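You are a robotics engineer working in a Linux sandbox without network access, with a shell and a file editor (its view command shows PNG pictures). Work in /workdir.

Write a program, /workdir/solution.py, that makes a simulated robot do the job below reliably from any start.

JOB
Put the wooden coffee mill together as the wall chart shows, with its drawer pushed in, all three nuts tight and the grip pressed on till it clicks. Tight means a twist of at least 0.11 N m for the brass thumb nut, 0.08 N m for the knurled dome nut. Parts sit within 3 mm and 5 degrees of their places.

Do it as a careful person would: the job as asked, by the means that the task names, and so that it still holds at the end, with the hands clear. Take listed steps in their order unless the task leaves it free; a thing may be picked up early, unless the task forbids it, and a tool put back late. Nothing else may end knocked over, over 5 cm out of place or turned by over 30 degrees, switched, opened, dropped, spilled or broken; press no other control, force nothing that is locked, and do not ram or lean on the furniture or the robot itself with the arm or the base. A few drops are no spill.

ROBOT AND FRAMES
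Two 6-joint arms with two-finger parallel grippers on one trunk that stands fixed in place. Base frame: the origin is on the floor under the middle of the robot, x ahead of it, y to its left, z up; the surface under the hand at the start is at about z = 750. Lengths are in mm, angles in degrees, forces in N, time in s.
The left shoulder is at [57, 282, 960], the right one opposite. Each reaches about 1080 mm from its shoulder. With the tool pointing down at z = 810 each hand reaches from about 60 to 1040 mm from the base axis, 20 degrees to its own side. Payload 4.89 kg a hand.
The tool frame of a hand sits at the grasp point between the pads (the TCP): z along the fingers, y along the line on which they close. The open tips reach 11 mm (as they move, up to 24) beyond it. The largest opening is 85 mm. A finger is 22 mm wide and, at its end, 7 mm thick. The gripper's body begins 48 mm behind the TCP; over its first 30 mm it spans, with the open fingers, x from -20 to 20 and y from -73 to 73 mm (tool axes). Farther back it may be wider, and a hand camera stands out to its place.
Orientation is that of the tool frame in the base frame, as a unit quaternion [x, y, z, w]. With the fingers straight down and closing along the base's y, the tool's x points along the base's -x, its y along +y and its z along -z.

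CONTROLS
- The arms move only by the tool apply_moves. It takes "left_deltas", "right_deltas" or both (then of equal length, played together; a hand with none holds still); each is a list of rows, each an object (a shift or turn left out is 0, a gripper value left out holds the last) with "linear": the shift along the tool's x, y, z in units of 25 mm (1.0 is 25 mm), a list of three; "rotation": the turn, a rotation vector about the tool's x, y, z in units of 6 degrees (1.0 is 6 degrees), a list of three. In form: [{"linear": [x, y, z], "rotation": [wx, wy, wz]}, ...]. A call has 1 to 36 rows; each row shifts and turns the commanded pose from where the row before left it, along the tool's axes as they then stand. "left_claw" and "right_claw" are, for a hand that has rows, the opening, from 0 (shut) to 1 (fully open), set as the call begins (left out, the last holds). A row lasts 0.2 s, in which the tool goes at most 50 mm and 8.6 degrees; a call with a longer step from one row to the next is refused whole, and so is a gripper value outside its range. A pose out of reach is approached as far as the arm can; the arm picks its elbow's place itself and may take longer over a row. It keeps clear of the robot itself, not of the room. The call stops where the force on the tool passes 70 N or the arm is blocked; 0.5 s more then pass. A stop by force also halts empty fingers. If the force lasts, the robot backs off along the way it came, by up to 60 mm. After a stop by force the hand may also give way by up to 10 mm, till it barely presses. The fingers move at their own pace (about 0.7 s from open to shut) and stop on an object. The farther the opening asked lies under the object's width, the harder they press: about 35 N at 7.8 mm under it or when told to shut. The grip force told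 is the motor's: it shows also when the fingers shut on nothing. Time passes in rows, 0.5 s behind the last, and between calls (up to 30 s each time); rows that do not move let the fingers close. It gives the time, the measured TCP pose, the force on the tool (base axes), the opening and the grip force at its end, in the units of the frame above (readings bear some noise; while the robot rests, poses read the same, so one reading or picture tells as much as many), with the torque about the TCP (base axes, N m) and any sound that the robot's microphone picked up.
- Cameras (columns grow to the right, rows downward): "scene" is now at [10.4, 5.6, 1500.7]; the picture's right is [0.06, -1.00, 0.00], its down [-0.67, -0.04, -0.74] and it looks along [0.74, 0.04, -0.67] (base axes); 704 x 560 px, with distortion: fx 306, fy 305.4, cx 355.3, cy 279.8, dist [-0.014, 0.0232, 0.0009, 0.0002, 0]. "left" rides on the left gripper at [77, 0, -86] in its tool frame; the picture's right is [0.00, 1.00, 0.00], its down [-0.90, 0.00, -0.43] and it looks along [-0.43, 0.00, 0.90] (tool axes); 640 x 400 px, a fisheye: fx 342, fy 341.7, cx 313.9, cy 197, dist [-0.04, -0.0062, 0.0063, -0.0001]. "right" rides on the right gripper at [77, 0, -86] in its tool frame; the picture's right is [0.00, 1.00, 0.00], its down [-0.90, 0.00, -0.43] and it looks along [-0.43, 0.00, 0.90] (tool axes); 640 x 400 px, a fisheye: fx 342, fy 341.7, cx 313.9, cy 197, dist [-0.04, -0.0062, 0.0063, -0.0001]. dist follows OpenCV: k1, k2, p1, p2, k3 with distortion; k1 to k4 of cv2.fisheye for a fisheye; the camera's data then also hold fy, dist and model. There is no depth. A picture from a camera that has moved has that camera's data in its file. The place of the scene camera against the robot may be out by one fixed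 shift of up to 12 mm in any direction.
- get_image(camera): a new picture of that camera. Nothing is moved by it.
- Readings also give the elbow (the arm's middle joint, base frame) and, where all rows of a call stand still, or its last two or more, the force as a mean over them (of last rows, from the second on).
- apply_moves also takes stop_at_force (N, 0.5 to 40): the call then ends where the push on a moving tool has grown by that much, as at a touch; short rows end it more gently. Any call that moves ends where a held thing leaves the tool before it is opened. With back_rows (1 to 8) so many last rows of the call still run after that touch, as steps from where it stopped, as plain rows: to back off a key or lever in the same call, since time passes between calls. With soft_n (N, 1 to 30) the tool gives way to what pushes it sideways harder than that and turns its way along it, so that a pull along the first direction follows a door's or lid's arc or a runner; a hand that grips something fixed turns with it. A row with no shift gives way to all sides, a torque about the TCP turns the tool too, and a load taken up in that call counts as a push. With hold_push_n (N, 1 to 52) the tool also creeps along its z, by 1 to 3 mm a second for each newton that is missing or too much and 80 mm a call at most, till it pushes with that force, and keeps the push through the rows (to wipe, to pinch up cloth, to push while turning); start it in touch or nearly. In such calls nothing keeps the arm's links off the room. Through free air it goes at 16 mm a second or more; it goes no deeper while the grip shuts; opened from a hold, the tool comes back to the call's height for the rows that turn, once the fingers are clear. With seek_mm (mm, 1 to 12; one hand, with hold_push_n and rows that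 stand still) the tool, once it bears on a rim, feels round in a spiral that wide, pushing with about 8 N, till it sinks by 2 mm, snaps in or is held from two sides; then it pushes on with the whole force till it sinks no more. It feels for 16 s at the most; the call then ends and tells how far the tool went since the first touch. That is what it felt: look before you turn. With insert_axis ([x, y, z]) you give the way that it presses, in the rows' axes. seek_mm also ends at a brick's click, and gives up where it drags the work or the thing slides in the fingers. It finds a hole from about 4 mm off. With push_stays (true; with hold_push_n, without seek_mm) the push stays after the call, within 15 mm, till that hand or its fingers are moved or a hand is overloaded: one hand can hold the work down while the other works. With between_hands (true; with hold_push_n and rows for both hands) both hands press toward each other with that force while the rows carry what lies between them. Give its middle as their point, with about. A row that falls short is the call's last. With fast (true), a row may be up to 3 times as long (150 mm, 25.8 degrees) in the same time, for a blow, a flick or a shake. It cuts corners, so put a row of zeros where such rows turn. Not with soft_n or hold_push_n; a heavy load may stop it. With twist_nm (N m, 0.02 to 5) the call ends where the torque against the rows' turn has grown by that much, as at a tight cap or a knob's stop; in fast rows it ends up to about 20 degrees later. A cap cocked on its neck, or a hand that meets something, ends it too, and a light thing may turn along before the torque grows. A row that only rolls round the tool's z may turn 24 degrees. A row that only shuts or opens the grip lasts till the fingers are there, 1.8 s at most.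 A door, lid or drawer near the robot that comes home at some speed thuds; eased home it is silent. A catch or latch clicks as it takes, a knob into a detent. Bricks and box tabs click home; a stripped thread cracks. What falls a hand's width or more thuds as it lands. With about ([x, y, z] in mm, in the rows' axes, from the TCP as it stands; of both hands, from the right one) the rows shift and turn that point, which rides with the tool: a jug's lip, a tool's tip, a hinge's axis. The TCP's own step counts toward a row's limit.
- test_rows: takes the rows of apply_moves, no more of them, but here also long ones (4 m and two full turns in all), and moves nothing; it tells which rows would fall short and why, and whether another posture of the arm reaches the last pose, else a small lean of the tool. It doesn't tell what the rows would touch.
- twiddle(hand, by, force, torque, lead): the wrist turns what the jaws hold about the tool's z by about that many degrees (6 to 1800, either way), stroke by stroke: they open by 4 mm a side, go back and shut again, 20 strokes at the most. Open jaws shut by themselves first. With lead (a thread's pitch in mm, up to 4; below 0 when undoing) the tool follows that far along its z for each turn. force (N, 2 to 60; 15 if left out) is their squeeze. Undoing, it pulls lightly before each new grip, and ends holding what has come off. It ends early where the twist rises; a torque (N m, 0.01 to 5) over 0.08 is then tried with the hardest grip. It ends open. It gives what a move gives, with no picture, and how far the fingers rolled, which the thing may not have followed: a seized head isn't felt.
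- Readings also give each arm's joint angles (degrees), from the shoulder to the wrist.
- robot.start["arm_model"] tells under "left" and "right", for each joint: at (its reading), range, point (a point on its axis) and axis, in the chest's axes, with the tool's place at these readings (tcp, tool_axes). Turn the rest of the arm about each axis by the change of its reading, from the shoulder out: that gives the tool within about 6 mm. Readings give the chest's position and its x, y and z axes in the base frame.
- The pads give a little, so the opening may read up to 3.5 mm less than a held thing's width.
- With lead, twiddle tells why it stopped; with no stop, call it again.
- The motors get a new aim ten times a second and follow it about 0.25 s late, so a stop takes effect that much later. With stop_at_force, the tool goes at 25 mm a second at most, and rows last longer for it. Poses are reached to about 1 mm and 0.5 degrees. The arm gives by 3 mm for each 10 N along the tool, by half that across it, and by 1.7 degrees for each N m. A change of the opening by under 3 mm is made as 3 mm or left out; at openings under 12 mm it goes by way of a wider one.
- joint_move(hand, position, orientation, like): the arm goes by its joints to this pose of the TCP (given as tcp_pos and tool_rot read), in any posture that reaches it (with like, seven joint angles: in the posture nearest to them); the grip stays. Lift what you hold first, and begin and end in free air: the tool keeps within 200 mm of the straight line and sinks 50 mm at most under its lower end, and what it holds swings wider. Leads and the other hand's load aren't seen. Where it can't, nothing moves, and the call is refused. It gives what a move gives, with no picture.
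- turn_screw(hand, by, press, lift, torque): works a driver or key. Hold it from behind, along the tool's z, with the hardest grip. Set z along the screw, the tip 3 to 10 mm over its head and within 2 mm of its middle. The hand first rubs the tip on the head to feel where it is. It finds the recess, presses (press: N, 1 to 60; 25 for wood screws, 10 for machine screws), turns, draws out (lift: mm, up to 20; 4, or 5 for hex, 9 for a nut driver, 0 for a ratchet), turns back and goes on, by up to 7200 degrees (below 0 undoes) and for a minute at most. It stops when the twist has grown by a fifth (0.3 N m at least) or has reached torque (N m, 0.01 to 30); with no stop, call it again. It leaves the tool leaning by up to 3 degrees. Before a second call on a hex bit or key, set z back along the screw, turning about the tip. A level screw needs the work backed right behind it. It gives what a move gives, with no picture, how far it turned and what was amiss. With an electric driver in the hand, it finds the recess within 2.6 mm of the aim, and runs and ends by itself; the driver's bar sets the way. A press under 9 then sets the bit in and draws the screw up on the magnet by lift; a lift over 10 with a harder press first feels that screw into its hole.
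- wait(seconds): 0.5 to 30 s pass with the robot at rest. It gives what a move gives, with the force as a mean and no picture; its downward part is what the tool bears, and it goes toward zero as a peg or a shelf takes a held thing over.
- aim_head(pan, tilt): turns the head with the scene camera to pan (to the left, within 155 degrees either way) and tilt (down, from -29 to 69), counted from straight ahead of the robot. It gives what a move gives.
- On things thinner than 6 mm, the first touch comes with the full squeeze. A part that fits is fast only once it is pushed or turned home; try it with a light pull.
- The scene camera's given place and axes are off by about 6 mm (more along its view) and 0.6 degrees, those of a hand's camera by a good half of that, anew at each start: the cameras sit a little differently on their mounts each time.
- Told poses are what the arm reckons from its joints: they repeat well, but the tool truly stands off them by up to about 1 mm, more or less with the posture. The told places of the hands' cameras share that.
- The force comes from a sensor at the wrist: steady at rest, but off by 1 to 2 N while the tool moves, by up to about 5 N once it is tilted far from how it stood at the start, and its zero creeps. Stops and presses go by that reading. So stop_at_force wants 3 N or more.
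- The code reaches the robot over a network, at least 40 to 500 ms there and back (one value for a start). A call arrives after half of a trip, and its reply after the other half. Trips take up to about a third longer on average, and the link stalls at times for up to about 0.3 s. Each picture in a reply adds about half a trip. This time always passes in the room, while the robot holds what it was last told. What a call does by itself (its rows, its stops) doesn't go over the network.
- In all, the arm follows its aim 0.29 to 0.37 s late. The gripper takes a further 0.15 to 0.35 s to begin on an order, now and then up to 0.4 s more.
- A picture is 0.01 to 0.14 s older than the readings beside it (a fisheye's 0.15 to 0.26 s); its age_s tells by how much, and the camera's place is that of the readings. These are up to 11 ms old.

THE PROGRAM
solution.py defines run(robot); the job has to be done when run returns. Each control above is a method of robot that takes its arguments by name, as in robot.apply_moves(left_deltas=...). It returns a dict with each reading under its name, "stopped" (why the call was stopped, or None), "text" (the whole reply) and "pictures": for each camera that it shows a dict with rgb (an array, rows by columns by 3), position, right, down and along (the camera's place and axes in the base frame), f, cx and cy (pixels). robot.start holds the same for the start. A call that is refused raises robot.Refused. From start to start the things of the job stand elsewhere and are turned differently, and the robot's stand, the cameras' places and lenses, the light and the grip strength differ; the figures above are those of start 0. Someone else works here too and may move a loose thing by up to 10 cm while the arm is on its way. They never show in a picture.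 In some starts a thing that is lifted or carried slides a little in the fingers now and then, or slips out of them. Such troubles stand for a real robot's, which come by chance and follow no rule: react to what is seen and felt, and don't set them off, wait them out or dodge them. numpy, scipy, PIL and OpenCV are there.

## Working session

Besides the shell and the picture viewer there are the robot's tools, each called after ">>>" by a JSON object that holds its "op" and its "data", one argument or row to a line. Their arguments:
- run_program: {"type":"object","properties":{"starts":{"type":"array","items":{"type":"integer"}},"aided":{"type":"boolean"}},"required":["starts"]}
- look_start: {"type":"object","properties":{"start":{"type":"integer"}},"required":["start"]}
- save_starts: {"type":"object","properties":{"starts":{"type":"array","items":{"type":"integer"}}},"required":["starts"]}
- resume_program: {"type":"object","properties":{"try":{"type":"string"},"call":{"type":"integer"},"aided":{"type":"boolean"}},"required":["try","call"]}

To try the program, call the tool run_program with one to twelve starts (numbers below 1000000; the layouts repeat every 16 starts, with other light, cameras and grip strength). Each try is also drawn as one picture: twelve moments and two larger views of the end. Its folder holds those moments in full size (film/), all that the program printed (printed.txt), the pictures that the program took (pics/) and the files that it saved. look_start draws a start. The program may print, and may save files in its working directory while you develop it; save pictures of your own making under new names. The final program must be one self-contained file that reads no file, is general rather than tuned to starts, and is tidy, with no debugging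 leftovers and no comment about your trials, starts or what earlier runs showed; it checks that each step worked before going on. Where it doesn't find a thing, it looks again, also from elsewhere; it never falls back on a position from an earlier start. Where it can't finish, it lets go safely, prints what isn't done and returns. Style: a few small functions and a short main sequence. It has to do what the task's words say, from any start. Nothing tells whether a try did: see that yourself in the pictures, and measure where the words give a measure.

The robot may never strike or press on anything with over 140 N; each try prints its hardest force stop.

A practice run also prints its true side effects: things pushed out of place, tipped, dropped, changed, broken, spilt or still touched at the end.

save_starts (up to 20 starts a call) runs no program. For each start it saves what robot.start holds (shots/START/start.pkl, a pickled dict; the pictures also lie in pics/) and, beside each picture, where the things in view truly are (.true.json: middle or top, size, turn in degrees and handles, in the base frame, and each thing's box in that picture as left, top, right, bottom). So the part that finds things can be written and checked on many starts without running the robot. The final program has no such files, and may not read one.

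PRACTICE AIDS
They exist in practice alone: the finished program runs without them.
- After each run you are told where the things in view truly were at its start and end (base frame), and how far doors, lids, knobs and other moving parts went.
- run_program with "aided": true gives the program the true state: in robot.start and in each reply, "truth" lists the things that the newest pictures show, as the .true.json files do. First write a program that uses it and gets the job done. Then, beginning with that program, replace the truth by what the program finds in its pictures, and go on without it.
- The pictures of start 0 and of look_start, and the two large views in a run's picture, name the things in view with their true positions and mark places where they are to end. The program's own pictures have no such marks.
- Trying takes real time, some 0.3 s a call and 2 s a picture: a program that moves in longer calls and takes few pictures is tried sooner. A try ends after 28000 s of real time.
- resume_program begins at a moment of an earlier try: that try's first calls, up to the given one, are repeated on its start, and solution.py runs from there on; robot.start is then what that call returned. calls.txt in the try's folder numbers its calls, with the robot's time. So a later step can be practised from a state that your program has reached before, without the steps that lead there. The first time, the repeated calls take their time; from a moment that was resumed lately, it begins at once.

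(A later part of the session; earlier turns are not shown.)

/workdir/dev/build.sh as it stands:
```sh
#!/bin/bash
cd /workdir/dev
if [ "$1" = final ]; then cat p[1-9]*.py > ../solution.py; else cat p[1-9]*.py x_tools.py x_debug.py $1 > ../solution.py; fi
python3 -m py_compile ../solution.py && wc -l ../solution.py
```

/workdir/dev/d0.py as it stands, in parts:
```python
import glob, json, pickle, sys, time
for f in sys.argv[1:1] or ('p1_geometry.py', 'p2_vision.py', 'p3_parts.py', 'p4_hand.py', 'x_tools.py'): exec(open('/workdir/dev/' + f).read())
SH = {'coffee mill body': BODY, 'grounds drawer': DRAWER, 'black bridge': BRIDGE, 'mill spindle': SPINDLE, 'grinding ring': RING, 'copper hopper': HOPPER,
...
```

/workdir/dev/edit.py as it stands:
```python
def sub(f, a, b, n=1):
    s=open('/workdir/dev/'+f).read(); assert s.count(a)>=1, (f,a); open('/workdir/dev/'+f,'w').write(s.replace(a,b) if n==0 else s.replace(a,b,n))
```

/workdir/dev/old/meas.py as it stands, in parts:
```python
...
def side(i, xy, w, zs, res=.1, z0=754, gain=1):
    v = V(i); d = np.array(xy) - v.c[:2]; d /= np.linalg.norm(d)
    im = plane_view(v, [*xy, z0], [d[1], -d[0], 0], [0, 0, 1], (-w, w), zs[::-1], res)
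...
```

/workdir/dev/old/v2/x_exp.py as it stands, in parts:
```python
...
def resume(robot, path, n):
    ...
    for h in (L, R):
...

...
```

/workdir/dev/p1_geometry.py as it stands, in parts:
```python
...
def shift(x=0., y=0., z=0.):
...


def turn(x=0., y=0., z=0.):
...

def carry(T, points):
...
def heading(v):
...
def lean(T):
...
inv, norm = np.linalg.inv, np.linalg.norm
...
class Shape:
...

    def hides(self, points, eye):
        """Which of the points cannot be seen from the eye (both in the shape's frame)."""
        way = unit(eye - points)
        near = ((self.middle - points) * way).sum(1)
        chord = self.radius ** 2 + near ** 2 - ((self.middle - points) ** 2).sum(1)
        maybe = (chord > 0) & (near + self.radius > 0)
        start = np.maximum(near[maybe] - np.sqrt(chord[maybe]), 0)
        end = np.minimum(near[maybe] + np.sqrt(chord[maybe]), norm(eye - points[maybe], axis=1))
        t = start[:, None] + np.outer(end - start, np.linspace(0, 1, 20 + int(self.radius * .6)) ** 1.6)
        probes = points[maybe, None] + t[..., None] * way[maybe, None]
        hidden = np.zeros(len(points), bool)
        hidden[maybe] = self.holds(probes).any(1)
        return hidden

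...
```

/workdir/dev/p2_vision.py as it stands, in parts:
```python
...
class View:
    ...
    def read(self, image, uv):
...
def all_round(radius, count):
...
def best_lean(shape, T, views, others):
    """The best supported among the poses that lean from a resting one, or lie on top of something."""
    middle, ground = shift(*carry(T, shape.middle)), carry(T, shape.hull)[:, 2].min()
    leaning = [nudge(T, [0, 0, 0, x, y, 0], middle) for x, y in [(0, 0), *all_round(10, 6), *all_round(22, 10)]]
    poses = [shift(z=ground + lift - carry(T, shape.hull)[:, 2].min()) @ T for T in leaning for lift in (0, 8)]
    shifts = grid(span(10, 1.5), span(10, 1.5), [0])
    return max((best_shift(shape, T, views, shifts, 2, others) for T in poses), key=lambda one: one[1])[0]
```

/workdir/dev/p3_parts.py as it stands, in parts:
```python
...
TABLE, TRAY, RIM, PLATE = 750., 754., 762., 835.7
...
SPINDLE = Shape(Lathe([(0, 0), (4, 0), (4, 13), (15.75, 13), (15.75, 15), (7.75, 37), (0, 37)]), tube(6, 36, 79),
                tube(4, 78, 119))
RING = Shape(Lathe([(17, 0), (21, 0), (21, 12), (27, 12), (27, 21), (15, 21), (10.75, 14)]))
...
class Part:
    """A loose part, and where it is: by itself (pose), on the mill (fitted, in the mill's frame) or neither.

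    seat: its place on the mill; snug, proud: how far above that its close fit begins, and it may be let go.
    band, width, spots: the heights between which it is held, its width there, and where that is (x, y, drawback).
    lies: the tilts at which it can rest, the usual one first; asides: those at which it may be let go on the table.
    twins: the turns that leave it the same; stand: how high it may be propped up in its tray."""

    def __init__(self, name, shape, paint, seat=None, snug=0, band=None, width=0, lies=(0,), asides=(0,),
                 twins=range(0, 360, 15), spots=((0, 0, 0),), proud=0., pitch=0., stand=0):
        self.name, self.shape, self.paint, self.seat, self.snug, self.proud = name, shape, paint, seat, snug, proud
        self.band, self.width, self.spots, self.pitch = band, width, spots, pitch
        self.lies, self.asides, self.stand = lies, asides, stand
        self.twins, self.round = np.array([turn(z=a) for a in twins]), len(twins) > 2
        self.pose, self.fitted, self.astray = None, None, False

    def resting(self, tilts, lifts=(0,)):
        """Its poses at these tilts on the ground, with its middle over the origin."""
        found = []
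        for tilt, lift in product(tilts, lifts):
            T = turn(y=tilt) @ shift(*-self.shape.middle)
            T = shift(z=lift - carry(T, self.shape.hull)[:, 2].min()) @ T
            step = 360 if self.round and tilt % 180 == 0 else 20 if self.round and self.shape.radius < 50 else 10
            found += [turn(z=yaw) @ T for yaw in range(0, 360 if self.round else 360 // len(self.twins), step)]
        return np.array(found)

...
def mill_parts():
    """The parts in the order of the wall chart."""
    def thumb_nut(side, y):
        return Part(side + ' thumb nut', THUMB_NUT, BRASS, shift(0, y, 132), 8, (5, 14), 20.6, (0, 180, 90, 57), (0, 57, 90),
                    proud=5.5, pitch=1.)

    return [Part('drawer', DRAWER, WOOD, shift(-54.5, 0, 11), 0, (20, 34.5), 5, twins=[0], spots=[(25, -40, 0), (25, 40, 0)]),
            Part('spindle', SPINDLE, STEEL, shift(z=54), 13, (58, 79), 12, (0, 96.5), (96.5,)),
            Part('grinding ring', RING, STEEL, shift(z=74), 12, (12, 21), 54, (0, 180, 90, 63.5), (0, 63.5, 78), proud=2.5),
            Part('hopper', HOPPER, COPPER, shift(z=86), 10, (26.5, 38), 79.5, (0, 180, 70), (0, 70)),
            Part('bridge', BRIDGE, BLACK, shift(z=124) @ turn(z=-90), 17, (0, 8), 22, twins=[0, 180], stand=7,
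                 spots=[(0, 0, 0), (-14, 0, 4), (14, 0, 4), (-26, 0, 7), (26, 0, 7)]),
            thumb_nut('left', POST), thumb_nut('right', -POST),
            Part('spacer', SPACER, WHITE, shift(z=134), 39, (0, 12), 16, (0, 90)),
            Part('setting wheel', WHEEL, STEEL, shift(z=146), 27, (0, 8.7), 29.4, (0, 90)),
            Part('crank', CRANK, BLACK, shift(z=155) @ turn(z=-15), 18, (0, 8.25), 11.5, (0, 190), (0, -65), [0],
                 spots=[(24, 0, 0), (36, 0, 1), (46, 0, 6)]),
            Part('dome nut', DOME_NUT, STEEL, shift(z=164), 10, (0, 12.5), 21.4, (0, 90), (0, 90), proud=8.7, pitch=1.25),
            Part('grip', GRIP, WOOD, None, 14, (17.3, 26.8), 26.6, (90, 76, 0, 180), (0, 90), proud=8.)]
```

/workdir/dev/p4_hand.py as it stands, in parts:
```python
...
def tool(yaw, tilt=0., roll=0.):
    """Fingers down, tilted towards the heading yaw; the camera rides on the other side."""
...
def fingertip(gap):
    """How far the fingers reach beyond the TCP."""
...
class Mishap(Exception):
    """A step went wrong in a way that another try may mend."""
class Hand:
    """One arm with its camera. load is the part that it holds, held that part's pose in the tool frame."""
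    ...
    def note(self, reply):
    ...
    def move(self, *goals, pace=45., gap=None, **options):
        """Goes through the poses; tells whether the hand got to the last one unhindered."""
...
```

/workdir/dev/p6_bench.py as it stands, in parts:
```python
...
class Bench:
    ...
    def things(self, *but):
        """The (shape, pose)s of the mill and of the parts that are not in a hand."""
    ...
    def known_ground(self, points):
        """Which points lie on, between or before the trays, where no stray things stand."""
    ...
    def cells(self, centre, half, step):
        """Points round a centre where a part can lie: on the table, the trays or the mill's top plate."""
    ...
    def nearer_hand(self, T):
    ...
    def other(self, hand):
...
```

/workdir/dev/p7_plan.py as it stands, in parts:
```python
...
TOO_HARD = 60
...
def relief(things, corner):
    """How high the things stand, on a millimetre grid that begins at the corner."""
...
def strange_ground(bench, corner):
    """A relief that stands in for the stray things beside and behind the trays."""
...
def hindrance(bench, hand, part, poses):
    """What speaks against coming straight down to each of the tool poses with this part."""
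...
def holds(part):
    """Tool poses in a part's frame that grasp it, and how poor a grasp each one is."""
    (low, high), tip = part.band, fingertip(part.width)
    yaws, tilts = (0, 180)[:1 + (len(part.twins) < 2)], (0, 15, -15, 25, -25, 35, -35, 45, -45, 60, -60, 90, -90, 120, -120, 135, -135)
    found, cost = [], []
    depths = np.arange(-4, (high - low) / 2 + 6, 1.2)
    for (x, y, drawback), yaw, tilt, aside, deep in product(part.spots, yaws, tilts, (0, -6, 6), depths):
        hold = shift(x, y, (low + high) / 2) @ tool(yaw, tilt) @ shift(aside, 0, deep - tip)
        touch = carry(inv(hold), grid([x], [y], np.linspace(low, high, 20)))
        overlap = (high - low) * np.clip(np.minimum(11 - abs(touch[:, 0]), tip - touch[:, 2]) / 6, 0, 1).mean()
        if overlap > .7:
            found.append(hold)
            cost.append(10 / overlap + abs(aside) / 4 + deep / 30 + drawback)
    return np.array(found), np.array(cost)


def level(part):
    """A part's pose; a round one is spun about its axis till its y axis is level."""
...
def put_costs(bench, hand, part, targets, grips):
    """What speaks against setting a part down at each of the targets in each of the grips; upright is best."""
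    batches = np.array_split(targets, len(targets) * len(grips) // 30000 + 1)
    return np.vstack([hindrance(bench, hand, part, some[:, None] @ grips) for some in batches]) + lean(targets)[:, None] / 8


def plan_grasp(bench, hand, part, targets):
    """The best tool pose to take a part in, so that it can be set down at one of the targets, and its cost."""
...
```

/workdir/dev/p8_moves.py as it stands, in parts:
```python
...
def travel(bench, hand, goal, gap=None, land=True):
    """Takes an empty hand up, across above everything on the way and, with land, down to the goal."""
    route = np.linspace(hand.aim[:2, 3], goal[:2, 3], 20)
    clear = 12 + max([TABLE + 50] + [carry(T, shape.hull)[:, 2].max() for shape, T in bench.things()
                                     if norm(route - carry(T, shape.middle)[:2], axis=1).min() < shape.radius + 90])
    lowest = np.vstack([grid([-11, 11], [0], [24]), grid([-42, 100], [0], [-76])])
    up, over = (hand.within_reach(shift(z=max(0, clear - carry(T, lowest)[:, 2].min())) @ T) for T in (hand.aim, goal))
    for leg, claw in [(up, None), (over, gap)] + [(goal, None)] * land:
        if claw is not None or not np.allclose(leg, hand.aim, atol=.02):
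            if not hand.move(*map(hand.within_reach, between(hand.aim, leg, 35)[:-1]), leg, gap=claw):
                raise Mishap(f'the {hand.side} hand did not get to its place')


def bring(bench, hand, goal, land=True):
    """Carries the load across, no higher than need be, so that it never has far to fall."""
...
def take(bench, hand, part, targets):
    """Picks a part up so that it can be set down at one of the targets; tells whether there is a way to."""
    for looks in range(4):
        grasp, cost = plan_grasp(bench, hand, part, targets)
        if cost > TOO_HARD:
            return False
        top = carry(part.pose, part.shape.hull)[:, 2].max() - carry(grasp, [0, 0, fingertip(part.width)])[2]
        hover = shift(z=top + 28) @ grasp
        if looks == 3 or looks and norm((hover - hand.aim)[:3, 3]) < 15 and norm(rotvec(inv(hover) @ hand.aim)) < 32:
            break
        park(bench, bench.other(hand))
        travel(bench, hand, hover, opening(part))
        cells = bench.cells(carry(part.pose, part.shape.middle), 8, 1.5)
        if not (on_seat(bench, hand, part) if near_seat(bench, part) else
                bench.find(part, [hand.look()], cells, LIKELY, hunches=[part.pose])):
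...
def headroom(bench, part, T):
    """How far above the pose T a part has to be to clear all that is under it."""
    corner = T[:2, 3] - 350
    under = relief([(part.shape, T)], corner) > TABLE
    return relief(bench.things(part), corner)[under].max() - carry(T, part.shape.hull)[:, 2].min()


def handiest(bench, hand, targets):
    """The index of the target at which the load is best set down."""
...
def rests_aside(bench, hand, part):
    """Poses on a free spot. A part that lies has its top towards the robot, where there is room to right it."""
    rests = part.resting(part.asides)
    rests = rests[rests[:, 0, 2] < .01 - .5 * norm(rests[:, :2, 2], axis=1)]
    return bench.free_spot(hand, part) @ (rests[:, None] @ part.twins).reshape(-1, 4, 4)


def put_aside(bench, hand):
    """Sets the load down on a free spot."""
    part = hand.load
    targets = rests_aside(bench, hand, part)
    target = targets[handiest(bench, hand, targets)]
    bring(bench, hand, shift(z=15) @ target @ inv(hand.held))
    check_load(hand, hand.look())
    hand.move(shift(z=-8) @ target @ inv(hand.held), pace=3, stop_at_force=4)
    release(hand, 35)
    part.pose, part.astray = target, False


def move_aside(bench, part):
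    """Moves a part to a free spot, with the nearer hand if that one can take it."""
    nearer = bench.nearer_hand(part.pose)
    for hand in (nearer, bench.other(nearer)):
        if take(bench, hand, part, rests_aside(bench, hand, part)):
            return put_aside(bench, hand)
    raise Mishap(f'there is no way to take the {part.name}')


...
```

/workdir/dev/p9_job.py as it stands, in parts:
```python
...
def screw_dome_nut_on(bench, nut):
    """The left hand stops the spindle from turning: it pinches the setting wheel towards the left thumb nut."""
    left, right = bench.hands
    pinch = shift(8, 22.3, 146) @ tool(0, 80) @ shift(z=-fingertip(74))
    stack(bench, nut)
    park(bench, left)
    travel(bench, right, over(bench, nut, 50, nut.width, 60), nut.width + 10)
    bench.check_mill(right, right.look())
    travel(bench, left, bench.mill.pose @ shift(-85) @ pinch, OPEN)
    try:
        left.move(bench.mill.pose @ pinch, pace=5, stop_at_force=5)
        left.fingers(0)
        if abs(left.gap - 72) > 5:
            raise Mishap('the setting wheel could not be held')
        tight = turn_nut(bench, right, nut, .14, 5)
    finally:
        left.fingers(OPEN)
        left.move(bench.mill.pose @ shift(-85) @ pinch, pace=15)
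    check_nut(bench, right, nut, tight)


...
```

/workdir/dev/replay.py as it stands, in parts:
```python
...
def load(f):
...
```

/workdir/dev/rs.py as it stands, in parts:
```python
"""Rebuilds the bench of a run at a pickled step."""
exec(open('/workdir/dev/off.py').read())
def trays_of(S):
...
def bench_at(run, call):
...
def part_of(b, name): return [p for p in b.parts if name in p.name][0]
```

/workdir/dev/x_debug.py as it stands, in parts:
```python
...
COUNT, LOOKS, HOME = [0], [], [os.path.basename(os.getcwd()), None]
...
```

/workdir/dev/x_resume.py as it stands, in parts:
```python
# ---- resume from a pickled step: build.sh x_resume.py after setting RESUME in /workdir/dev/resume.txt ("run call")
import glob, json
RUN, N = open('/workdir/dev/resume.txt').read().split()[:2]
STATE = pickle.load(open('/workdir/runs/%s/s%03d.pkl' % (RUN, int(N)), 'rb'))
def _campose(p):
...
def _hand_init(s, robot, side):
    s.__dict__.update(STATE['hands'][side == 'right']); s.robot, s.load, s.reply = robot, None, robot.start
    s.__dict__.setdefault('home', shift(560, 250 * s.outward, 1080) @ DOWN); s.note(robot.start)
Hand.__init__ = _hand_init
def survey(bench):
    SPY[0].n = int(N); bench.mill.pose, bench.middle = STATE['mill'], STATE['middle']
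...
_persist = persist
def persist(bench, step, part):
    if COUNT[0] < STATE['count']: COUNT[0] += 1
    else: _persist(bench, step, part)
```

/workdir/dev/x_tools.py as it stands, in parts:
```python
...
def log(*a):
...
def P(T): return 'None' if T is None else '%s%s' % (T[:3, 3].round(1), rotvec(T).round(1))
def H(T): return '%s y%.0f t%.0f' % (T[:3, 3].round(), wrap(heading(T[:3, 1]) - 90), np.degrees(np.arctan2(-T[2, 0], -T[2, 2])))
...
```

```bash
cd /workdir/dev; cat > plant.py <<'E'
"""Plans the fetching of dropped parts with perfect sight."""
exec(open('/workdir/dev/rs.py').read())
import multiprocessing, resource
RUNS = ['030_start109', '030_start110']
def steps(run):
    out = {}
    for l in open('/workdir/runs/%s/log.txt' % run):
        if ' STEP ' in l: out.setdefault(l.split(' STEP ')[1].split(' wall')[0].split(' ', 1)[1], int(l.split()[0][1:]))
    return out
def one(seed):
    rng = np.random.default_rng(seed); run = RUNS[seed % 2]; S = steps(run); name = [p.name for p in mill_parts()][seed // 2 % 12]
    b = bench_at(run, S[name]); part = [p for p in b.parts if p.name == name][0]; home = carry(part.pose, part.shape.middle); m = b.mill.pose[:3, 3]
    if part.seat is None: part.seat = b.parts[-3].seat @ turn(z=-75) @ shift(68, 0, 8.7)
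    tilt = rng.choice(part.lies); rests = part.resting([tilt])
    for _ in range(200):
        c = home + rng.uniform(0, .8) * (m - home) + np.r_[rng.normal(0, 40, 2), 0]; cell = b.cells(c, 0, 1)[0]
        T = shift(*cell) @ turn(z=rng.uniform(0, 360)) @ rests[0]; corner = c[:2] - 350
        h = relief(b.things(part) + b.stands, corner); mine = relief([(part.shape, T)], corner) > TABLE
        if h[mine].max() < cell[2] + 1 and b.known_ground(cell[None])[0]: break
    part.pose = T; out = []; t0 = time.time()
    targets = [b.mill.pose @ shift(-106, 0, 12)] if name == 'drawer' else b.mill.pose @ shift(z=part.proud) @ part.seat @ part.twins
    res = 'LOOP'
    for k in range(3):
        hand = b.nearer_hand(part.pose); g, c = plan_grasp(b, hand, part, targets)
        if c <= TOO_HARD: out.append('%.0f' % c); res = 'ok'; break
        for h in (hand, b.other(hand)):
            g, c = plan_grasp(b, h, part, rests_aside(b, h, part))
            if c <= TOO_HARD: break
        else: res = 'NOWAY'; break
        h.load, h.held = part, inv(g) @ level(part); part.pose = None; ts = rests_aside(b, h, part); part.pose = ts[handiest(b, h, ts)]; h.load = None
        out.append('%s%.0f>%.0f' % (h.side[0], c, lean(part.pose)))
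    return '%3d %-5s %-8s tilt %3d at %s %s %.0fs %dMB' % (seed, res, name.split()[-1] if 'thumb' not in name else 'thumb', tilt, (cell - m).round().astype(int), ' '.join(out), time.time() - t0, resource.getrusage(0).ru_maxrss / 1e3)
if __name__ == '__main__':
    cv2.setNumThreads(1)
    with multiprocessing.Pool(2) as pool, open(sys.argv[1], 'w') as o:
        for r in pool.imap(one, eval(sys.argv[2])): print(r, file=o, flush=True)
E
export OMP_NUM_THREADS=1 OPENBLAS_NUM_THREADS=1; time timeout 570 python3 plant.py /tmp/p0.txt "range(168)"; wc -l /tmp/p0.txt; grep -v " ok " /tmp/p0.txt; sort -k1,1n /tmp/p0.txt | awk '{print $NF}' | sort | tail -1; grep ">" /tmp/p0.txt | grep " ok " | head -40
```

```text
168 /tmp/p0.txt
  5 NOWAY ring     tilt  90 at [ 54 -95   4]  0s 265MB
  9 NOWAY bridge   tilt   0 at [122 111   4]  1s 265MB
 12 NOWAY thumb    tilt  90 at [39 74  0]  0s 265MB
 16 NOWAY wheel    tilt  90 at [ 93 -34   0]  0s 265MB
 18 NOWAY crank    tilt 190 at [  81 -105    4]  1s 265MB
 19 NOWAY crank    tilt 190 at [148 -39   0]  1s 265MB
 26 NOWAY spindle  tilt  96 at [  5 -31  86]  0s 265MB
 33 NOWAY bridge   tilt   0 at [99 29  0]  1s 265MB
 36 NOWAY thumb    tilt 180 at [ 15 118   0]  0s 265MB
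 38 NOWAY spacer   tilt   0 at [ 54 -82   0]  1s 265MB
 39 NOWAY spacer   tilt  90 at [  29 -112    4]  0s 265MB
 40 NOWAY wheel    tilt  90 at [ 41 -42  86]  0s 265MB
 41 NOWAY wheel    tilt  90 at [  64 -129    4]  1s 265MB
 43 NOWAY crank    tilt 190 at [ 109 -107    4]  1s 265MB
 59 NOWAY thumb    tilt  57 at [91 81  0]  1s 265MB
 61 NOWAY thumb    tilt 180 at [ -4 196   0]  1s 265MB
 64 NOWAY wheel    tilt  90 at [  34 -107    4]  0s 265MB
 66 NOWAY crank    tilt 190 at [  37 -106    4]  1s 265MB
 67 NOWAY crank    tilt 190 at [ 115 -141    4]  1s 265MB
 68 NOWAY nut      tilt   0 at [ 54 -73   0]  1s 265MB
 75 NOWAY spindle  tilt  96 at [ 158 -237    4]  0s 265MB
 80 NOWAY bridge   tilt   0 at [56 10 86]  1s 265MB
 85 NOWAY thumb    tilt  90 at [-11  81   0]  0s 265MB
 86 NOWAY spacer   tilt  90 at [ 16 -88   0]  1s 265MB
 87 NOWAY spacer   tilt  90 at [  -5 -101    0]  0s 265MB
 89 NOWAY wheel    tilt  90 at [ 75 -32   0]  0s 265MB
 90 NOWAY crank    tilt 190 at [ 54 -44  86]  1s 265MB
 91 NOWAY crank    tilt 190 at [ 98 -46   0]  1s 265MB
 99 NOWAY spindle  tilt  96 at [ 209 -187    4]  0s 265MB
101 NOWAY ring     tilt 180 at [125 -17   0]  1s 265MB
104 NOWAY bridge   tilt   0 at [35 98  4]  1s 265MB
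110 NOWAY spacer   tilt  90 at [ -4 -77   0]  0s 265MB
112 NOWAY wheel    tilt   0 at [ 45 -89   4]  1s 265MB
114 NOWAY crank    tilt   0 at [ 78 -90   4]  1s 265MB
130 NOWAY thumb    tilt  90 at [  4 232   0]  1s 265MB
131 NOWAY thumb    tilt 180 at [ -3 108   0]  1s 265MB
133 NOWAY thumb    tilt  90 at [-6 77  0]  0s 265MB
134 NOWAY spacer   tilt  90 at [ 34 -83   0]  1s 265MB
137 NOWAY wheel    tilt   0 at [ 40 -89   4]  1s 265MB
138 NOWAY crank    tilt 190 at [ -7 -96   0]  1s 265MB
141 NOWAY nut      tilt   0 at [ 39 -84   0]  1s 265MB
146 NOWAY spindle  tilt  96 at [  20 -163    4]  1s 265MB
154 NOWAY thumb    tilt 180 at [24 52 86]  0s 265MB
159 NOWAY spacer   tilt  90 at [ 51 -84   4]  0s 265MB
160 NOWAY wheel    tilt   0 at [ 75 -78   0]  1s 265MB
161 NOWAY wheel    tilt  90 at [ 89 -59   0]  0s 265MB
265MB
  2 ok    spindle  tilt  96 at [  69 -143    4] r23>96 10 1s 263MB
  3 ok    spindle  tilt  96 at [ 131 -211    4] r34>96 10 1s 263MB
  4 ok    ring     tilt  90 at [129 -68   0] r11>64 9 1s 265MB
  6 ok    hopper   tilt 180 at [173 -39   0] r38>70 5 1s 265MB
 13 ok    thumb    tilt  57 at [83 47  0] r17>0 2 1s 265MB
 20 ok    nut      tilt  90 at [ 105 -132    4] r13>90 9 1s 265MB
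 22 ok    grip     tilt 180 at [ -14 -177    0] r20>90 8 1s 265MB
 31 ok    hopper   tilt 180 at [ 217 -163    4] r33>70 5 1s 265MB
 44 ok    nut      tilt  90 at [  75 -136    4] r13>90 10 1s 265MB
 48 ok    drawer   tilt   0 at [126 204   4] l2>0 4 2s 265MB
 50 ok    spindle  tilt  96 at [ 142 -211    4] r15>96 10 1s 265MB
 71 ok    grip     tilt 180 at [  26 -108    4] r21>90 7 1s 265MB
 76 ok    ring     tilt  90 at [ 84 -29   0] r27>64 9 1s 265MB
 82 ok    thumb    tilt  90 at [56 36 86] l33>90 10 1s 265MB
 83 ok    thumb    tilt  90 at [ 38 248   4] l26>57 5 1s 265MB
 84 ok    thumb    tilt  90 at [-84  94   0] l13>57 6 1s 265MB
 94 ok    grip     tilt  90 at [  57 -150    4] r15>90 8 1s 265MB
 95 ok    grip     tilt  76 at [ 99 -44   0] r22>90 7 1s 265MB
 96 ok    drawer   tilt   0 at [182 188   4] l3>0 4 2s 265MB
102 ok    hopper   tilt 180 at [124 -37   0] r44>70 5 1s 265MB
103 ok    hopper   tilt 180 at [ 193 -156    4] r28>70 5 1s 265MB
109 ok    thumb    tilt  90 at [ 25 157   4] l18>57 6 1s 265MB
115 ok    crank    tilt 190 at [ 120 -136    4] r38>65 8 1s 265MB
121 ok    drawer   tilt   0 at [120 252   4] l2>0 4 2s 265MB
125 ok    ring     tilt 180 at [ 229 -233    4] r41>78 11 1s 265MB
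127 ok    hopper   tilt 180 at [ 188 -129    4] r28>70 5 1s 265MB
140 ok    nut      tilt  90 at [   9 -182    0] r28>90 10 1s 265MB
143 ok    grip     tilt 180 at [ -32 -169    0] r20>90 7 1s 265MB
149 ok    ring     tilt 180 at [129 -46   0] l55>78 11 1s 265MB
150 ok    hopper   tilt 180 at [113 -10   0] r48>70 5 1s 265MB
151 ok    hopper   tilt  70 at [100 -43   0] r12>70 4 1s 265MB
162 ok    crank    tilt 190 at [ 115 -167    4] r21>65 12 1s 265MB
164 ok    nut      tilt  90 at [ -14 -131    0] r14>90 10 1s 265MB
166 ok    grip     tilt 180 at [  90 -172    4] r20>90 8 1s 265MB
167 ok    grip     tilt 180 at [ 55 -50  86] r21>90 7 1s 265MB
real	1m44.078s
user	3m21.402s
sys	0m3.580s
```

```bash
cd /workdir/dev; python3 - <<'E'
exec(open('edit.py').read())
sub('plant.py', "        else: res = 'NOWAY'; break", """        else:
            res = 'NOWAY'; grips, cost = holds(part); picks = level(part) @ part.twins[:, None] @ grips
            for h in b.hands:
                c = cost + hindrance(b, h, part, picks); out.append('%s pick %.0f %s' % (h.side[0], c.min(), H(picks.reshape(-1, 4, 4)[c.argmin()]).split(']')[1]))
            out.append('axis %.0f' % heading(T[:3, 2 * (part.round)])); break""")
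E
export OMP_NUM_THREADS=1 OPENBLAS_NUM_THREADS=1; L=$(grep NOWAY /tmp/p0.txt | awk '{printf $1","}'); python3 plant.py /tmp/p1.txt "[$L]"; cut -c1-130 /tmp/p1.txt | sed 's/ [0-9]*s [0-9]*MB//'; python3 -c "
exec(open('/workdir/dev/rs.py').read())
for r in ('030_start109','030_start110'):
    b=bench_at(r,200); print(P(b.mill.pose), [(carry(T,s.hull).min(0)[:2]-b.mill.pose[:2,3],carry(T,s.hull).max(0)[:2]-b.mill.pose[:2,3]) for s,T in b.trays])"
```

```text
  5 NOWAY ring     tilt  90 at [ 54 -95   4] l pick 215  y-23 t0 r pick 216  y-23 t0 axis 157
  9 NOWAY bridge   tilt   0 at [122 111   4] l pick 216  y-99 t0 r pick 216  y81 t15 axis 81
 12 NOWAY thumb    tilt  90 at [39 74  0] l pick 215  y-54 t0 r pick 216  y126 t0 axis 126
 16 NOWAY wheel    tilt  90 at [ 93 -34   0] l pick 10  y44 t-45 r pick 28  y44 t0 axis -136
 18 NOWAY crank    tilt 190 at [  81 -105    4] l pick 217  y-11 t35 r pick 217  y-11 t35 axis 169
 19 NOWAY crank    tilt 190 at [148 -39   0] l pick 222  y-24 t55 r pick 223  y-24 t55 axis -24
 26 NOWAY spindle  tilt  96 at [  5 -31  86] l pick 215  y-18 t-7 r pick 215  y-18 t-7 axis -18
 33 NOWAY bridge   tilt   0 at [99 29  0] l pick 216  y-73 t0 r pick 199  y-73 t-60 axis 107
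 36 NOWAY thumb    tilt 180 at [ 15 118   0] l pick 217  y-45 t-45 r pick 218  y-60 t-45 axis -114
 38 NOWAY spacer   tilt   0 at [ 54 -82   0] l pick 215  y-45 t0 r pick 215  y45 t0 axis 0
 39 NOWAY spacer   tilt  90 at [  29 -112    4] l pick 215  y29 t0 r pick 13  y29 t0 axis -151
 40 NOWAY wheel    tilt  90 at [ 41 -42  86] l pick 216  y15 t0 r pick 216  y15 t0 axis 15
 41 NOWAY wheel    tilt  90 at [  64 -129    4] l pick 5  y122 t0 r pick 2  y122 t0 axis 122
 43 NOWAY crank    tilt 190 at [ 109 -107    4] l pick 222  y-29 t55 r pick 10  y-29 t-35 axis -29
 59 NOWAY thumb    tilt  57 at [91 81  0] l pick 164  y-105 t11 r pick 204  y67 t-12 axis 67
 61 NOWAY thumb    tilt 180 at [ -4 196   0] l pick 15  y0 t-45 r pick 18  y-135 t-45 axis -154
 64 NOWAY wheel    tilt  90 at [  34 -107    4] l pick 6  y-126 t0 r pick 5  y54 t0 axis 54
 66 NOWAY crank    tilt 190 at [  37 -106    4] l pick 217  y-54 t35 r pick 25  y-54 t-55 axis 126
 67 NOWAY crank    tilt 190 at [ 115 -141    4] l pick inf  y-145 t170 r pick 222  y35 t55 axis 35
 68 NOWAY nut      tilt   0 at [ 54 -73   0] l pick 215  y-45 t0 r pick 215  y45 t0 axis 0
 75 NOWAY spindle  tilt  96 at [ 158 -237    4] l pick inf  y60 t-96 r pick 215  y60 t-7 axis 60
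 80 NOWAY bridge   tilt   0 at [56 10 86] l pick 98  y-71 t-15 r pick 98  y109 t15 axis 109
 85 NOWAY thumb    tilt  90 at [-11  81   0] l pick 215  y-43 t0 r pick 216  y-43 t0 axis -43
 86 NOWAY spacer   tilt  90 at [ 16 -88   0] l pick 215  y-57 t0 r pick 215  y123 t0 axis 123
 87 NOWAY spacer   tilt  90 at [  -5 -101    0] l pick 23  y17 t0 r pick 21  y17 t0 axis 17
 89 NOWAY wheel    tilt  90 at [ 75 -32   0] l pick 216  y14 t0 r pick 216  y14 t0 axis -166
 90 NOWAY crank    tilt 190 at [ 54 -44  86] l pick 217  y-109 t35 r pick 220  y-109 t-55 axis 71
 91 NOWAY crank    tilt 190 at [ 98 -46   0] l pick 217  y-41 t35 r pick 217  y-41 t35 axis 139
 99 NOWAY spindle  tilt  96 at [ 209 -187    4] l pick inf  y-147 t-96 r pick 215  y33 t7 axis -147
101 NOWAY ring     tilt 180 at [125 -17   0] l pick 25  y60 t-45 r pick 18  y-75 t-45 axis -10
104 NOWAY bridge   tilt   0 at [35 98  4] l pick 216  y14 t0 r pick 216  y14 t15 axis -166
110 NOWAY spacer   tilt  90 at [ -4 -77   0] l pick 215  y23 t0 r pick 215  y23 t0 axis 23
112 NOWAY wheel    tilt   0 at [ 45 -89   4] l pick 215  y-45 t0 r pick 215  y45 t0 axis 0
114 NOWAY crank    tilt   0 at [ 78 -90   4] l pick 216  y39 t0 r pick 216  y39 t0 axis -141
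130 NOWAY thumb    tilt  90 at [  4 232   0] l pick 61  y-89 t0 r pick 217  y91 t30 axis -89
131 NOWAY thumb    tilt 180 at [ -3 108   0] l pick 17  y-30 t45 r pick 218  y-45 t-45 axis 29
133 NOWAY thumb    tilt  90 at [-6 77  0] l pick 216  y27 t0 r pick 215  y27 t0 axis -153
134 NOWAY spacer   tilt  90 at [ 34 -83   0] l pick 215  y-71 t0 r pick 215  y109 t0 axis 109
137 NOWAY wheel    tilt   0 at [ 40 -89   4] l pick 215  y-45 t0 r pick 215  y45 t0 axis 0
138 NOWAY crank    tilt 190 at [ -7 -96   0] l pick 217  y-49 t35 r pick 17  y-49 t-55 axis 131
141 NOWAY nut      tilt   0 at [ 39 -84   0] l pick 215  y-45 t0 r pick 215  y45 t0 axis 0
146 NOWAY spindle  tilt  96 at [  20 -163    4] l pick 216  y-134 t7 r pick 215  y46 t-7 axis 46
154 NOWAY thumb    tilt 180 at [24 52 86] l pick 217  y-75 t-45 r pick 218  y-60 t-45 axis -33
159 NOWAY spacer   tilt  90 at [ 51 -84   4] l pick 215  y-4 t0 r pick 215  y-4 t0 axis -4
160 NOWAY wheel    tilt   0 at [ 75 -78   0] l pick 215  y-45 t0 r pick 215  y45 t0 axis 0
161 NOWAY wheel    tilt  90 at [ 89 -59   0] l pick 216  y32 t0 r pick 215  y32 t0 axis -148
[687.3  70.3 750. ][ 0.   0.  -0.1] [(array([15.6, 86.3]), array([194.6, 267.3])), (array([  16.1, -270.6]), array([247.3, -87.4]))]
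[683.8 -31.9 750. ][0.  0.  0.2] [(array([20.4, 87.1]), array([201.4, 270.1])), (array([  19.1, -264. ]), array([248.1, -84. ]))]
```

```bash
cd /workdir/dev; cat > /tmp/d1.py <<'E'
exec(open('/workdir/dev/rs.py').read())
b=bench_at('030_start109',400); h=b.right
for name,tilt in (('wheel',90),('spacer',90),('left thumb',180),('crank',190),('ring',180),('hopper',180)):
    part=part_of(b,name); part.fitted=None
    part.pose=shift(580,-60,750)@turn(z=20)@part.resting([tilt])[0]
    grips,cost=holds(part); picks=level(part)@part.twins[:,None]@grips
    c=(cost+hindrance(b,h,part,picks)).min(0); ts=rests_aside(b,h,part); u=np.flatnonzero(c<60); p=put_costs(b,h,part,ts,grips[u])
    print(name,len(grips),len(u),len(ts),'pick %.1f'%c.min(),{int(round(l)): '%.0f'%(c[u]+p[abs(lean(ts)-l)<.5].min(0)).min() for l in set(lean(ts).round(1))}, plan_grasp(b,h,part,ts)[1])
    part.pose=None
E
python3 /tmp/d1.py
```

```text
wheel 441 75 24 pick 1.5 {0: '231'} 230.88519532069927
spacer 595 34 24 pick 1.3 {0: 'inf'} inf
left thumb 501 4 360 pick 15.1 {0: 'inf', 57: 'inf', 90: '243'} 243.73711951498305
crank 2646 78 49 pick 4.4 {0: 'inf', 65: '21'} 21.601371569187563
ring 501 4 360 pick 15.3 {0: 'inf', 78: '30', 64: 'inf'} 30.31711998421809
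hopper 589 11 192 pick 7.8 {0: 'inf', 70: '23'} 23.09343543470446
```

```bash
cd /workdir/dev; cat > /tmp/e2.py <<'E'
exec(open('/workdir/dev/edit.py').read())
sub('p3_parts.py', '''    lies: the tilts at which it can rest, the usual one first; asides: those at which it may be let go on the table.''',
 '''    lies: the tilts at which it can rest, the usual one first; topples: those from which it falls upright when let go.''')
sub('p3_parts.py', 'lies=(0,), asides=(0,),', 'lies=(0,), topples=(),')
sub('p3_parts.py', 'self.lies, self.asides, self.stand = lies, asides, stand', 'self.lies, self.topples, self.stand = lies, topples, stand')
sub('p3_parts.py', '(0, 180, 90, 57), (0, 57, 90),\n', '(0, 180, 90, 57),\n')
sub('p3_parts.py', '12, (0, 96.5), (96.5,)),', '12, (0, 96.5)),')
sub('p3_parts.py', '(0, 180, 90, 63.5), (0, 63.5, 78), proud', '(0, 180, 90, 63.5), (78,), proud')
sub('p3_parts.py', '(0, 180, 70), (0, 70)),', '(0, 180, 70)),')
sub('p3_parts.py', '(0, 12), 16, (0, 90)),', '(0, 12), 16, (0, 90), (35,)),')
sub('p3_parts.py', '(0, 8.7), 29.4, (0, 90)),', '(0, 8.7), 29.4, (0, 90), (45,)),')
sub('p3_parts.py', '(0, 190), (0, -65), [0],', '(0, 190), (-65,), [0],')
sub('p3_parts.py', '21.4, (0, 90), (0, 90), proud', '21.4, (0, 90), proud')
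sub('p3_parts.py', '(90, 76, 0, 180), (0, 90), proud', '(90, 76, 0, 180), proud')
sub('p7_plan.py', '''    """What speaks against setting a part down at each of the targets in each of the grips; upright is best."""
    batches = np.array_split(targets, len(targets) * len(grips) // 30000 + 1)
    return np.vstack([hindrance(bench, hand, part, some[:, None] @ grips) for some in batches]) + lean(targets)[:, None] / 8
''', '''    """What speaks against letting a part go at each of the targets in each of the grips; upright and low is best."""
    lows = np.array([part.shape.bottom(T) for T in targets])
    batches = np.array_split(targets, len(targets) * len(grips) // 30000 + 1)
    costs = np.vstack([hindrance(bench, hand, part, some[:, None] @ grips) for some in batches])
    return costs + (lean(targets) / 10 + 2 * (lows - lows.min()))[:, None]
''')
sub('p1_geometry.py', '''    def hides(self, points, eye):''', '''    def bottom(self, T):
        return carry(T, self.hull)[:, 2].min()

    def top(self, T):
        return carry(T, self.hull)[:, 2].max()

    def hides(self, points, eye):''')
sub('p2_vision.py', 'carry(T, shape.hull)[:, 2].min()', 'shape.bottom(T)', 0)
sub('p3_parts.py', 'carry(T, self.shape.hull)[:, 2].min()', 'self.shape.bottom(T)', 0)
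sub('p8_moves.py', 'carry(T, shape.hull)[:, 2].max()', 'shape.top(T)', 0)
sub('p8_moves.py', 'carry(part.pose, part.shape.hull)[:, 2].max()', 'part.shape.top(part.pose)', 0)
sub('p8_moves.py', 'carry(T, part.shape.hull)[:, 2].min()', 'part.shape.bottom(T)', 0)
sub('p8_moves.py', '''    """Poses on a free spot. A part that lies has its top towards the robot, where there is room to right it."""
    rests = part.resting(part.asides)
''', '''    """Poses on or just over a free spot. A part that lies has its top towards the robot, where it can be righted."""
    rests = part.resting([tilt for tilt in part.lies + part.topples if tilt or part.shape is not SPINDLE], (0, 5))
''')
sub('p8_moves.py', '''    bring(bench, hand, shift(z=15) @ target @ inv(hand.held))
''', '''    target = shift(z=TABLE - part.shape.bottom(target)) @ target
    bring(bench, hand, shift(z=15) @ target @ inv(hand.held))
''')
sub('p8_moves.py', '''def move_aside(bench, part):''', '''def way_out(bench, part):
    """The level shift that best takes a part away from the mill and from whatever else stands about."""
    middle = carry(part.pose, part.shape.middle)
    corner = middle[:2] - 350
    heights = np.maximum(relief(bench.things(part) + bench.trays + bench.stands, corner), strange_ground(bench, corner))
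    taken = (heights > max(part.shape.bottom(part.pose), bench.cells(middle, 0, 1)[0, 2]) + 2).astype(np.uint8)
    room = cv2.distanceTransform(1 - taken, cv2.DIST_L2, 3) - 10 * taken
    rows, columns = np.nonzero(relief([(part.shape, part.pose)], corner) > TABLE)

    def merit(way):
        along = [room[rows + y, columns + x].min() for x, y in np.linspace(way / 5, way, 9).astype(int)]
        from_mill = norm(middle[:2] + way - bench.mill.pose[:2, 3])
        return 5 * min(*along, 1) + min(along[-1], 30) + min(from_mill, 170) / 3 - norm(way) / 12

    return shift(*max([way for length in (25, 50, 75) for way in all_round(length, 24)], key=merit))


def drag_out(bench, part):
    """Drags a part that cannot be taken out of its corner, with the shut fingertips on top of it."""
    way, (x, y, _) = way_out(bench, part), carry(part.pose, [*part.spots[0][:2], np.mean(part.band)])
    starts = np.array([shift(x, y, part.shape.top(part.pose) + 4) @ tool(yaw, tilt) @ shift(aside, 0, -fingertip(0))
                       for yaw, tilt, aside in product(range(-135, 136, 15), (0, -12, 12, -24, 24), (0, -4, 4, -8, 8))])
    paths = np.array([starts, shift(*way[:3, 3] / 2) @ starts, way @ starts])
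    costs = [hindrance(bench, hand, Part('nothing', None, None), paths).max(0) + norm(starts[:, :2, 3] - [x, y], axis=1)
             for hand in bench.hands]
    side, best = np.unravel_index(np.argmin(costs), np.shape(costs))
    if costs[side][best] < TOO_HARD and part.shape.bottom(part.pose) < RIM + 10:
        hand = bench.hands[side]
        park(bench, bench.other(hand))
        travel(bench, hand, shift(z=10) @ starts[best], 0)
        if not hand.move(shift(z=-22) @ starts[best], pace=2, stop_at_force=4):
            hand.move(way @ hand.aim, pace=3, hold_push_n=5, insert_axis=(-hand.aim[2, :3]).tolist())
            part.pose = way @ part.pose
        hand.move(shift(z=30) @ hand.aim, pace=10)


def move_aside(bench, part):''')
sub('p8_moves.py', '''    raise Mishap(f'there is no way to take the {part.name}')''', '''    drag_out(bench, part)
    raise Mishap(f'there was no way to take the {part.name} where it lay')''')
sub('plant.py', "    for k in range(3):\n", "    for k in range(6):\n")
sub('plant.py', """        else:
            res = 'NOWAY';""", """        else:
            was = part.pose; DRAG.clear(); drag_out(b, part)
            if DRAG: out.append('drag%s' % (part.pose - was)[:2, 3].round().astype(int)); continue
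            res = 'NOWAY';""")
sub('plant.py', "part.pose = ts[handiest(b, h, ts)]; h.load = None\n", """T = ts[handiest(b, h, ts)]; h.load = None
        if any(abs(abs(t) - lean(T)) < .5 for t in part.topples) and part.shape is not RING: T = shift(*T[:2, 3], TABLE) @ turn(z=heading(T[:3, 0]))
        part.pose = shift(z=TABLE - part.shape.bottom(T)) @ T
""")
sub('plant.py', "def one(seed):", """DRAG = []
park = lambda *a: None
def travel(bench, hand, goal, *a): hand.aim = goal; DRAG.append(goal)
Hand.move = lambda *a, **k: False
def one(seed):""")
E
python3 /tmp/e2.py; export OMP_NUM_THREADS=1 OPENBLAS_NUM_THREADS=1; L=$(grep NOWAY /tmp/p0.txt | awk '{printf $1","}'); time python3 plant.py /tmp/p1.txt "[$L]"; cut -c1-170 /tmp/p1.txt
```

```text
  5 ok    ring     tilt  90 at [ 54 -95   4] drag[-72 -19] r18>78 11 3s 264MB
  9 ok    bridge   tilt   0 at [122 111   4] drag[ 0 75] 6 2s 264MB
 12 ok    thumb    tilt  90 at [39 74  0] drag[-65  38] 10 1s 266MB
 16 ok    wheel    tilt  90 at [ 93 -34   0] r37>90 8 1s 265MB
 18 ok    crank    tilt 190 at [  81 -105    4] drag[ 35 -35] r24>170 r20>0 4 3s 266MB
 19 LOOP  crank    tilt 190 at [148 -39   0] drag[22 12] drag[22 12] drag[ 0 25] drag[-18  18] drag[  0 -25] drag[18 18] 6s 265MB
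 26 NOWAY spindle  tilt  96 at [  5 -31  86] l pick 215  y-18 t-7 r pick 215  y-18 t-7 axis -18 1s 266MB
 33 ok    bridge   tilt   0 at [99 29  0] drag[ 72 -19] 9 2s 266MB
 36 LOOP  thumb    tilt 180 at [ 15 118   0] drag[-53  53] l37>180 l37>180 l37>180 l37>180 l37>180 3s 266MB
 38 ok    spacer   tilt   0 at [ 54 -82   0] drag[65 37] 6 2s 265MB
 39 ok    spacer   tilt  90 at [  29 -112    4] r22>90 17 1s 265MB
 40 NOWAY wheel    tilt  90 at [ 41 -42  86] l pick 216  y15 t0 r pick 216  y15 t0 axis 15 1s 266MB
 41 ok    wheel    tilt  90 at [  64 -129    4] r12>90 8 1s 265MB
 43 ok    crank    tilt 190 at [ 109 -107    4] r29>170 r21>0 4 2s 266MB
 59 ok    thumb    tilt  57 at [91 81  0] drag[ 65 -38] 8 1s 265MB
 61 LOOP  thumb    tilt 180 at [ -4 196   0] l37>180 l36>180 l36>180 l36>180 l36>180 l36>180 3s 265MB
 64 ok    wheel    tilt  90 at [  34 -107    4] r14>0 3 1s 266MB
 66 ok    crank    tilt 190 at [  37 -106    4] r46>170 r20>0 4 2s 266MB
 67 LOOP  crank    tilt 190 at [ 115 -141    4] drag[24 -6] drag[  6 -24] drag[22 12] drag[-24   6] drag[25  0] drag[-25   0] 6s 265MB
 68 ok    nut      tilt   0 at [ 54 -73   0] drag[72 19] 2 2s 266MB
 75 ok    spindle  tilt  96 at [ 158 -237    4] drag[24  6] drag[24  6] drag[-72  19] r20>96 10 3s 266MB
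 80 NOWAY bridge   tilt   0 at [56 10 86] l pick 98  y-71 t-15 r pick 98  y109 t15 axis 109 2s 265MB
 85 ok    thumb    tilt  90 at [-11  81   0] drag[-19  72] l10>57 5 2s 266MB
 86 ok    spacer   tilt  90 at [ 16 -88   0] drag[-53 -53] r11>90 16 2s 265MB
 87 ok    spacer   tilt  90 at [  -5 -101    0] r31>90 16 1s 266MB
 89 NOWAY wheel    tilt  90 at [ 75 -32   0] l pick 216  y14 t0 r pick 216  y14 t0 axis -166 1s 266MB
 90 NOWAY crank    tilt 190 at [ 54 -44  86] l pick 217  y-109 t35 r pick 220  y-109 t-55 axis 71 1s 265MB
 91 ok    crank    tilt 190 at [ 98 -46   0] drag[65 37] r28>170 r21>0 4 3s 266MB
 99 ok    spindle  tilt  96 at [ 209 -187    4] drag[-72 -19] 44 1s 265MB
101 ok    ring     tilt 180 at [125 -17   0] r33>90 13 1s 265MB
104 ok    bridge   tilt   0 at [35 98  4] drag[65 38] 6 1s 266MB
110 ok    spacer   tilt  90 at [ -4 -77   0] drag[-19 -72] r11>90 16 1s 265MB
112 ok    wheel    tilt   0 at [ 45 -89   4] drag[ 25 -43] 4 2s 266MB
114 ok    crank    tilt   0 at [ 78 -90   4] drag[ 53 -53] r4>0 6 3s 265MB
130 ok    thumb    tilt  90 at [  4 232   0] drag[-35  35] 11 1s 266MB
131 ok    thumb    tilt 180 at [ -3 108   0] l38>90 10 1s 265MB
133 ok    thumb    tilt  90 at [-6 77  0] drag[-19  72] 11 1s 266MB
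134 ok    spacer   tilt  90 at [ 34 -83   0] drag[-53 -53] r11>90 16 2s 265MB
137 ok    wheel    tilt   0 at [ 40 -89   4] drag[ 25 -43] 4 2s 266MB
138 ok    crank    tilt 190 at [ -7 -96   0] r38>170 r20>0 4 2s 266MB
141 ok    nut      tilt   0 at [ 39 -84   0] drag[-65 -38] 2 2s 265MB
146 ok    spindle  tilt  96 at [  20 -163    4] drag[-75   0] 15 1s 266MB
154 NOWAY thumb    tilt 180 at [24 52 86] l pick 217  y-75 t-45 r pick 218  y-60 t-45 axis -33 1s 265MB
159 ok    spacer   tilt  90 at [ 51 -84   4] drag[-19 -72] drag[50  0] r16>0 6 2s 265MB
160 ok    wheel    tilt   0 at [ 75 -78   0] drag[53 53] 5 1s 266MB
161 ok    wheel    tilt  90 at [ 89 -59   0] drag[72 19] 14 1s 266MB
real	0m57.704s
user	1m50.599s
sys	0m1.301s
```

```bash
cd /workdir/dev; python3 - <<'E'
exec(open('/workdir/dev/edit.py').read())
sub('p7_plan.py', '(lean(targets) / 10 + 2', '((lean(targets) / 30) ** 2 + 2')
sub('p7_plan.py', '''    yaws, tilts = (0, 180)[:1 + (len(part.twins) < 2)], (0, 15, -15, 25, -25, 35, -35, 45, -45, 60, -60, 90, -90, 120, -120, 135, -135)
''', '''    yaws = (0, 180)[:1 + (len(part.twins) < 2)]
    tilts = (0, *np.outer((15, 25, 35, 45, 60, 90, 120, 135), (1, -1)).ravel(), 180)
''')
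E
export OMP_NUM_THREADS=1 OPENBLAS_NUM_THREADS=1; time python3 plant.py /tmp/p1.txt "[19,36,61,67,131]+list(range(168,400))"; head -5 /tmp/p1.txt; grep -v " ok " /tmp/p1.txt | cut -c1-170;  grep -c drag /tmp/p1.txt; awk '{print $NF}' /tmp/p1.txt | sort | tail -1;  awk '{print $(NF-1)}' /tmp/p1.txt | sort -n | tail -1
```

```text
 19 ok    crank    tilt 190 at [148 -39   0] r43>170 r19>0 4 2s 264MB
 36 ok    thumb    tilt 180 at [ 15 118   0] l46>180 l38>90 10 1s 264MB
 61 ok    thumb    tilt 180 at [ -4 196   0] l38>90 10 1s 264MB
 67 ok    crank    tilt 190 at [ 115 -141    4] r35>170 r19>0 4 2s 264MB
131 ok    thumb    tilt 180 at [ -3 108   0] l38>90 10 1s 264MB
183 NOWAY spacer   tilt  90 at [51 15 86] l pick 215  y-82 t0 r pick 215  y98 t0 axis -82 1s 264MB
188 NOWAY nut      tilt   0 at [ 43 -35  86] l pick 215  y-45 t0 r pick 215  y45 t0 axis 0 2s 265MB
260 NOWAY nut      tilt  90 at [57  9 86] l pick 215  y12 t0 r pick 215  y12 t0 axis -168 1s 264MB
286 NOWAY grip     tilt  76 at [ 87 -44   0] l pick 216  y-132 t14 r pick 216  y48 t16 axis -132 1s 265MB
315 NOWAY spindle  tilt  96 at [  3 -33  86] l pick 201  y-1 t-7 r pick 201  y-1 t-7 axis -3 1s 264MB
344 NOWAY bridge   tilt   0 at [42 31 86] l pick 216  y-49 t0 r pick 216  y131 t0 axis 131 2s 265MB
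346 NOWAY thumb    tilt  90 at [-23  50  86] l pick 215  y-69 t0 r pick 216  y111 t0 axis 111 1s 264MB
373 NOWAY thumb    tilt  90 at [-11  70   0] l pick 216  y-97 t0 r pick 216  y83 t0 axis -97 1s 264MB
376 NOWAY wheel    tilt   0 at [77 -7  0] l pick 81  y0 t-25 r pick 215  y45 t-0 axis 0 2s 265MB
31
265MB
3s
real	2m55.159s
user	5m42.854s
sys	0m2.566s
```

```bash
cd /workdir/dev; sed -n 97,106p ../runs/030_start108/calls.txt; python3 - <<'E'
exec(open('/workdir/dev/off.py').read())
S=pickle.load(open('/workdir/runs/030_start108/s052.pkl','rb'))
S['parts'][0]=(None, shift(-100,0,11), S['parts'][0][2]); S['mill']=shift(733,72.2,750); S['n']=101
pickle.dump(S,open('/workdir/runs/030_start108/s101.pkl','wb'))
exec(open('/workdir/dev/edit.py').read())
sub('x_resume.py', "s.note(robot.start)\n", "s.note(robot.start)\n    if norm(s.aim - s.pose) > 5: s.aim = s.pose\n")
sub('x_resume.py', "    else: _persist(bench, step, part)", "    elif COUNT[0] < STATE['count'] + STEPS: _persist(bench, step, part)")
sub('x_resume.py', "STATE = pickle", "STEPS = int((open('/workdir/dev/resume.txt').read().split() + [99])[2])\nSTATE = pickle")
E
echo "030_start108 101 1" > resume.txt; ./build.sh x_resume.py
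```

```text
97 228.6 s apply_moves
98 229.8 s apply_moves
99 234.7 s apply_moves
100 236.1 s apply_moves
101 237.8 s apply_moves
102 239.1 s apply_moves
103 240.4 s apply_moves
104 241.7 s apply_moves
105 241.9 s get_image
106 244.0 s apply_moves
1662 ../solution.py
```

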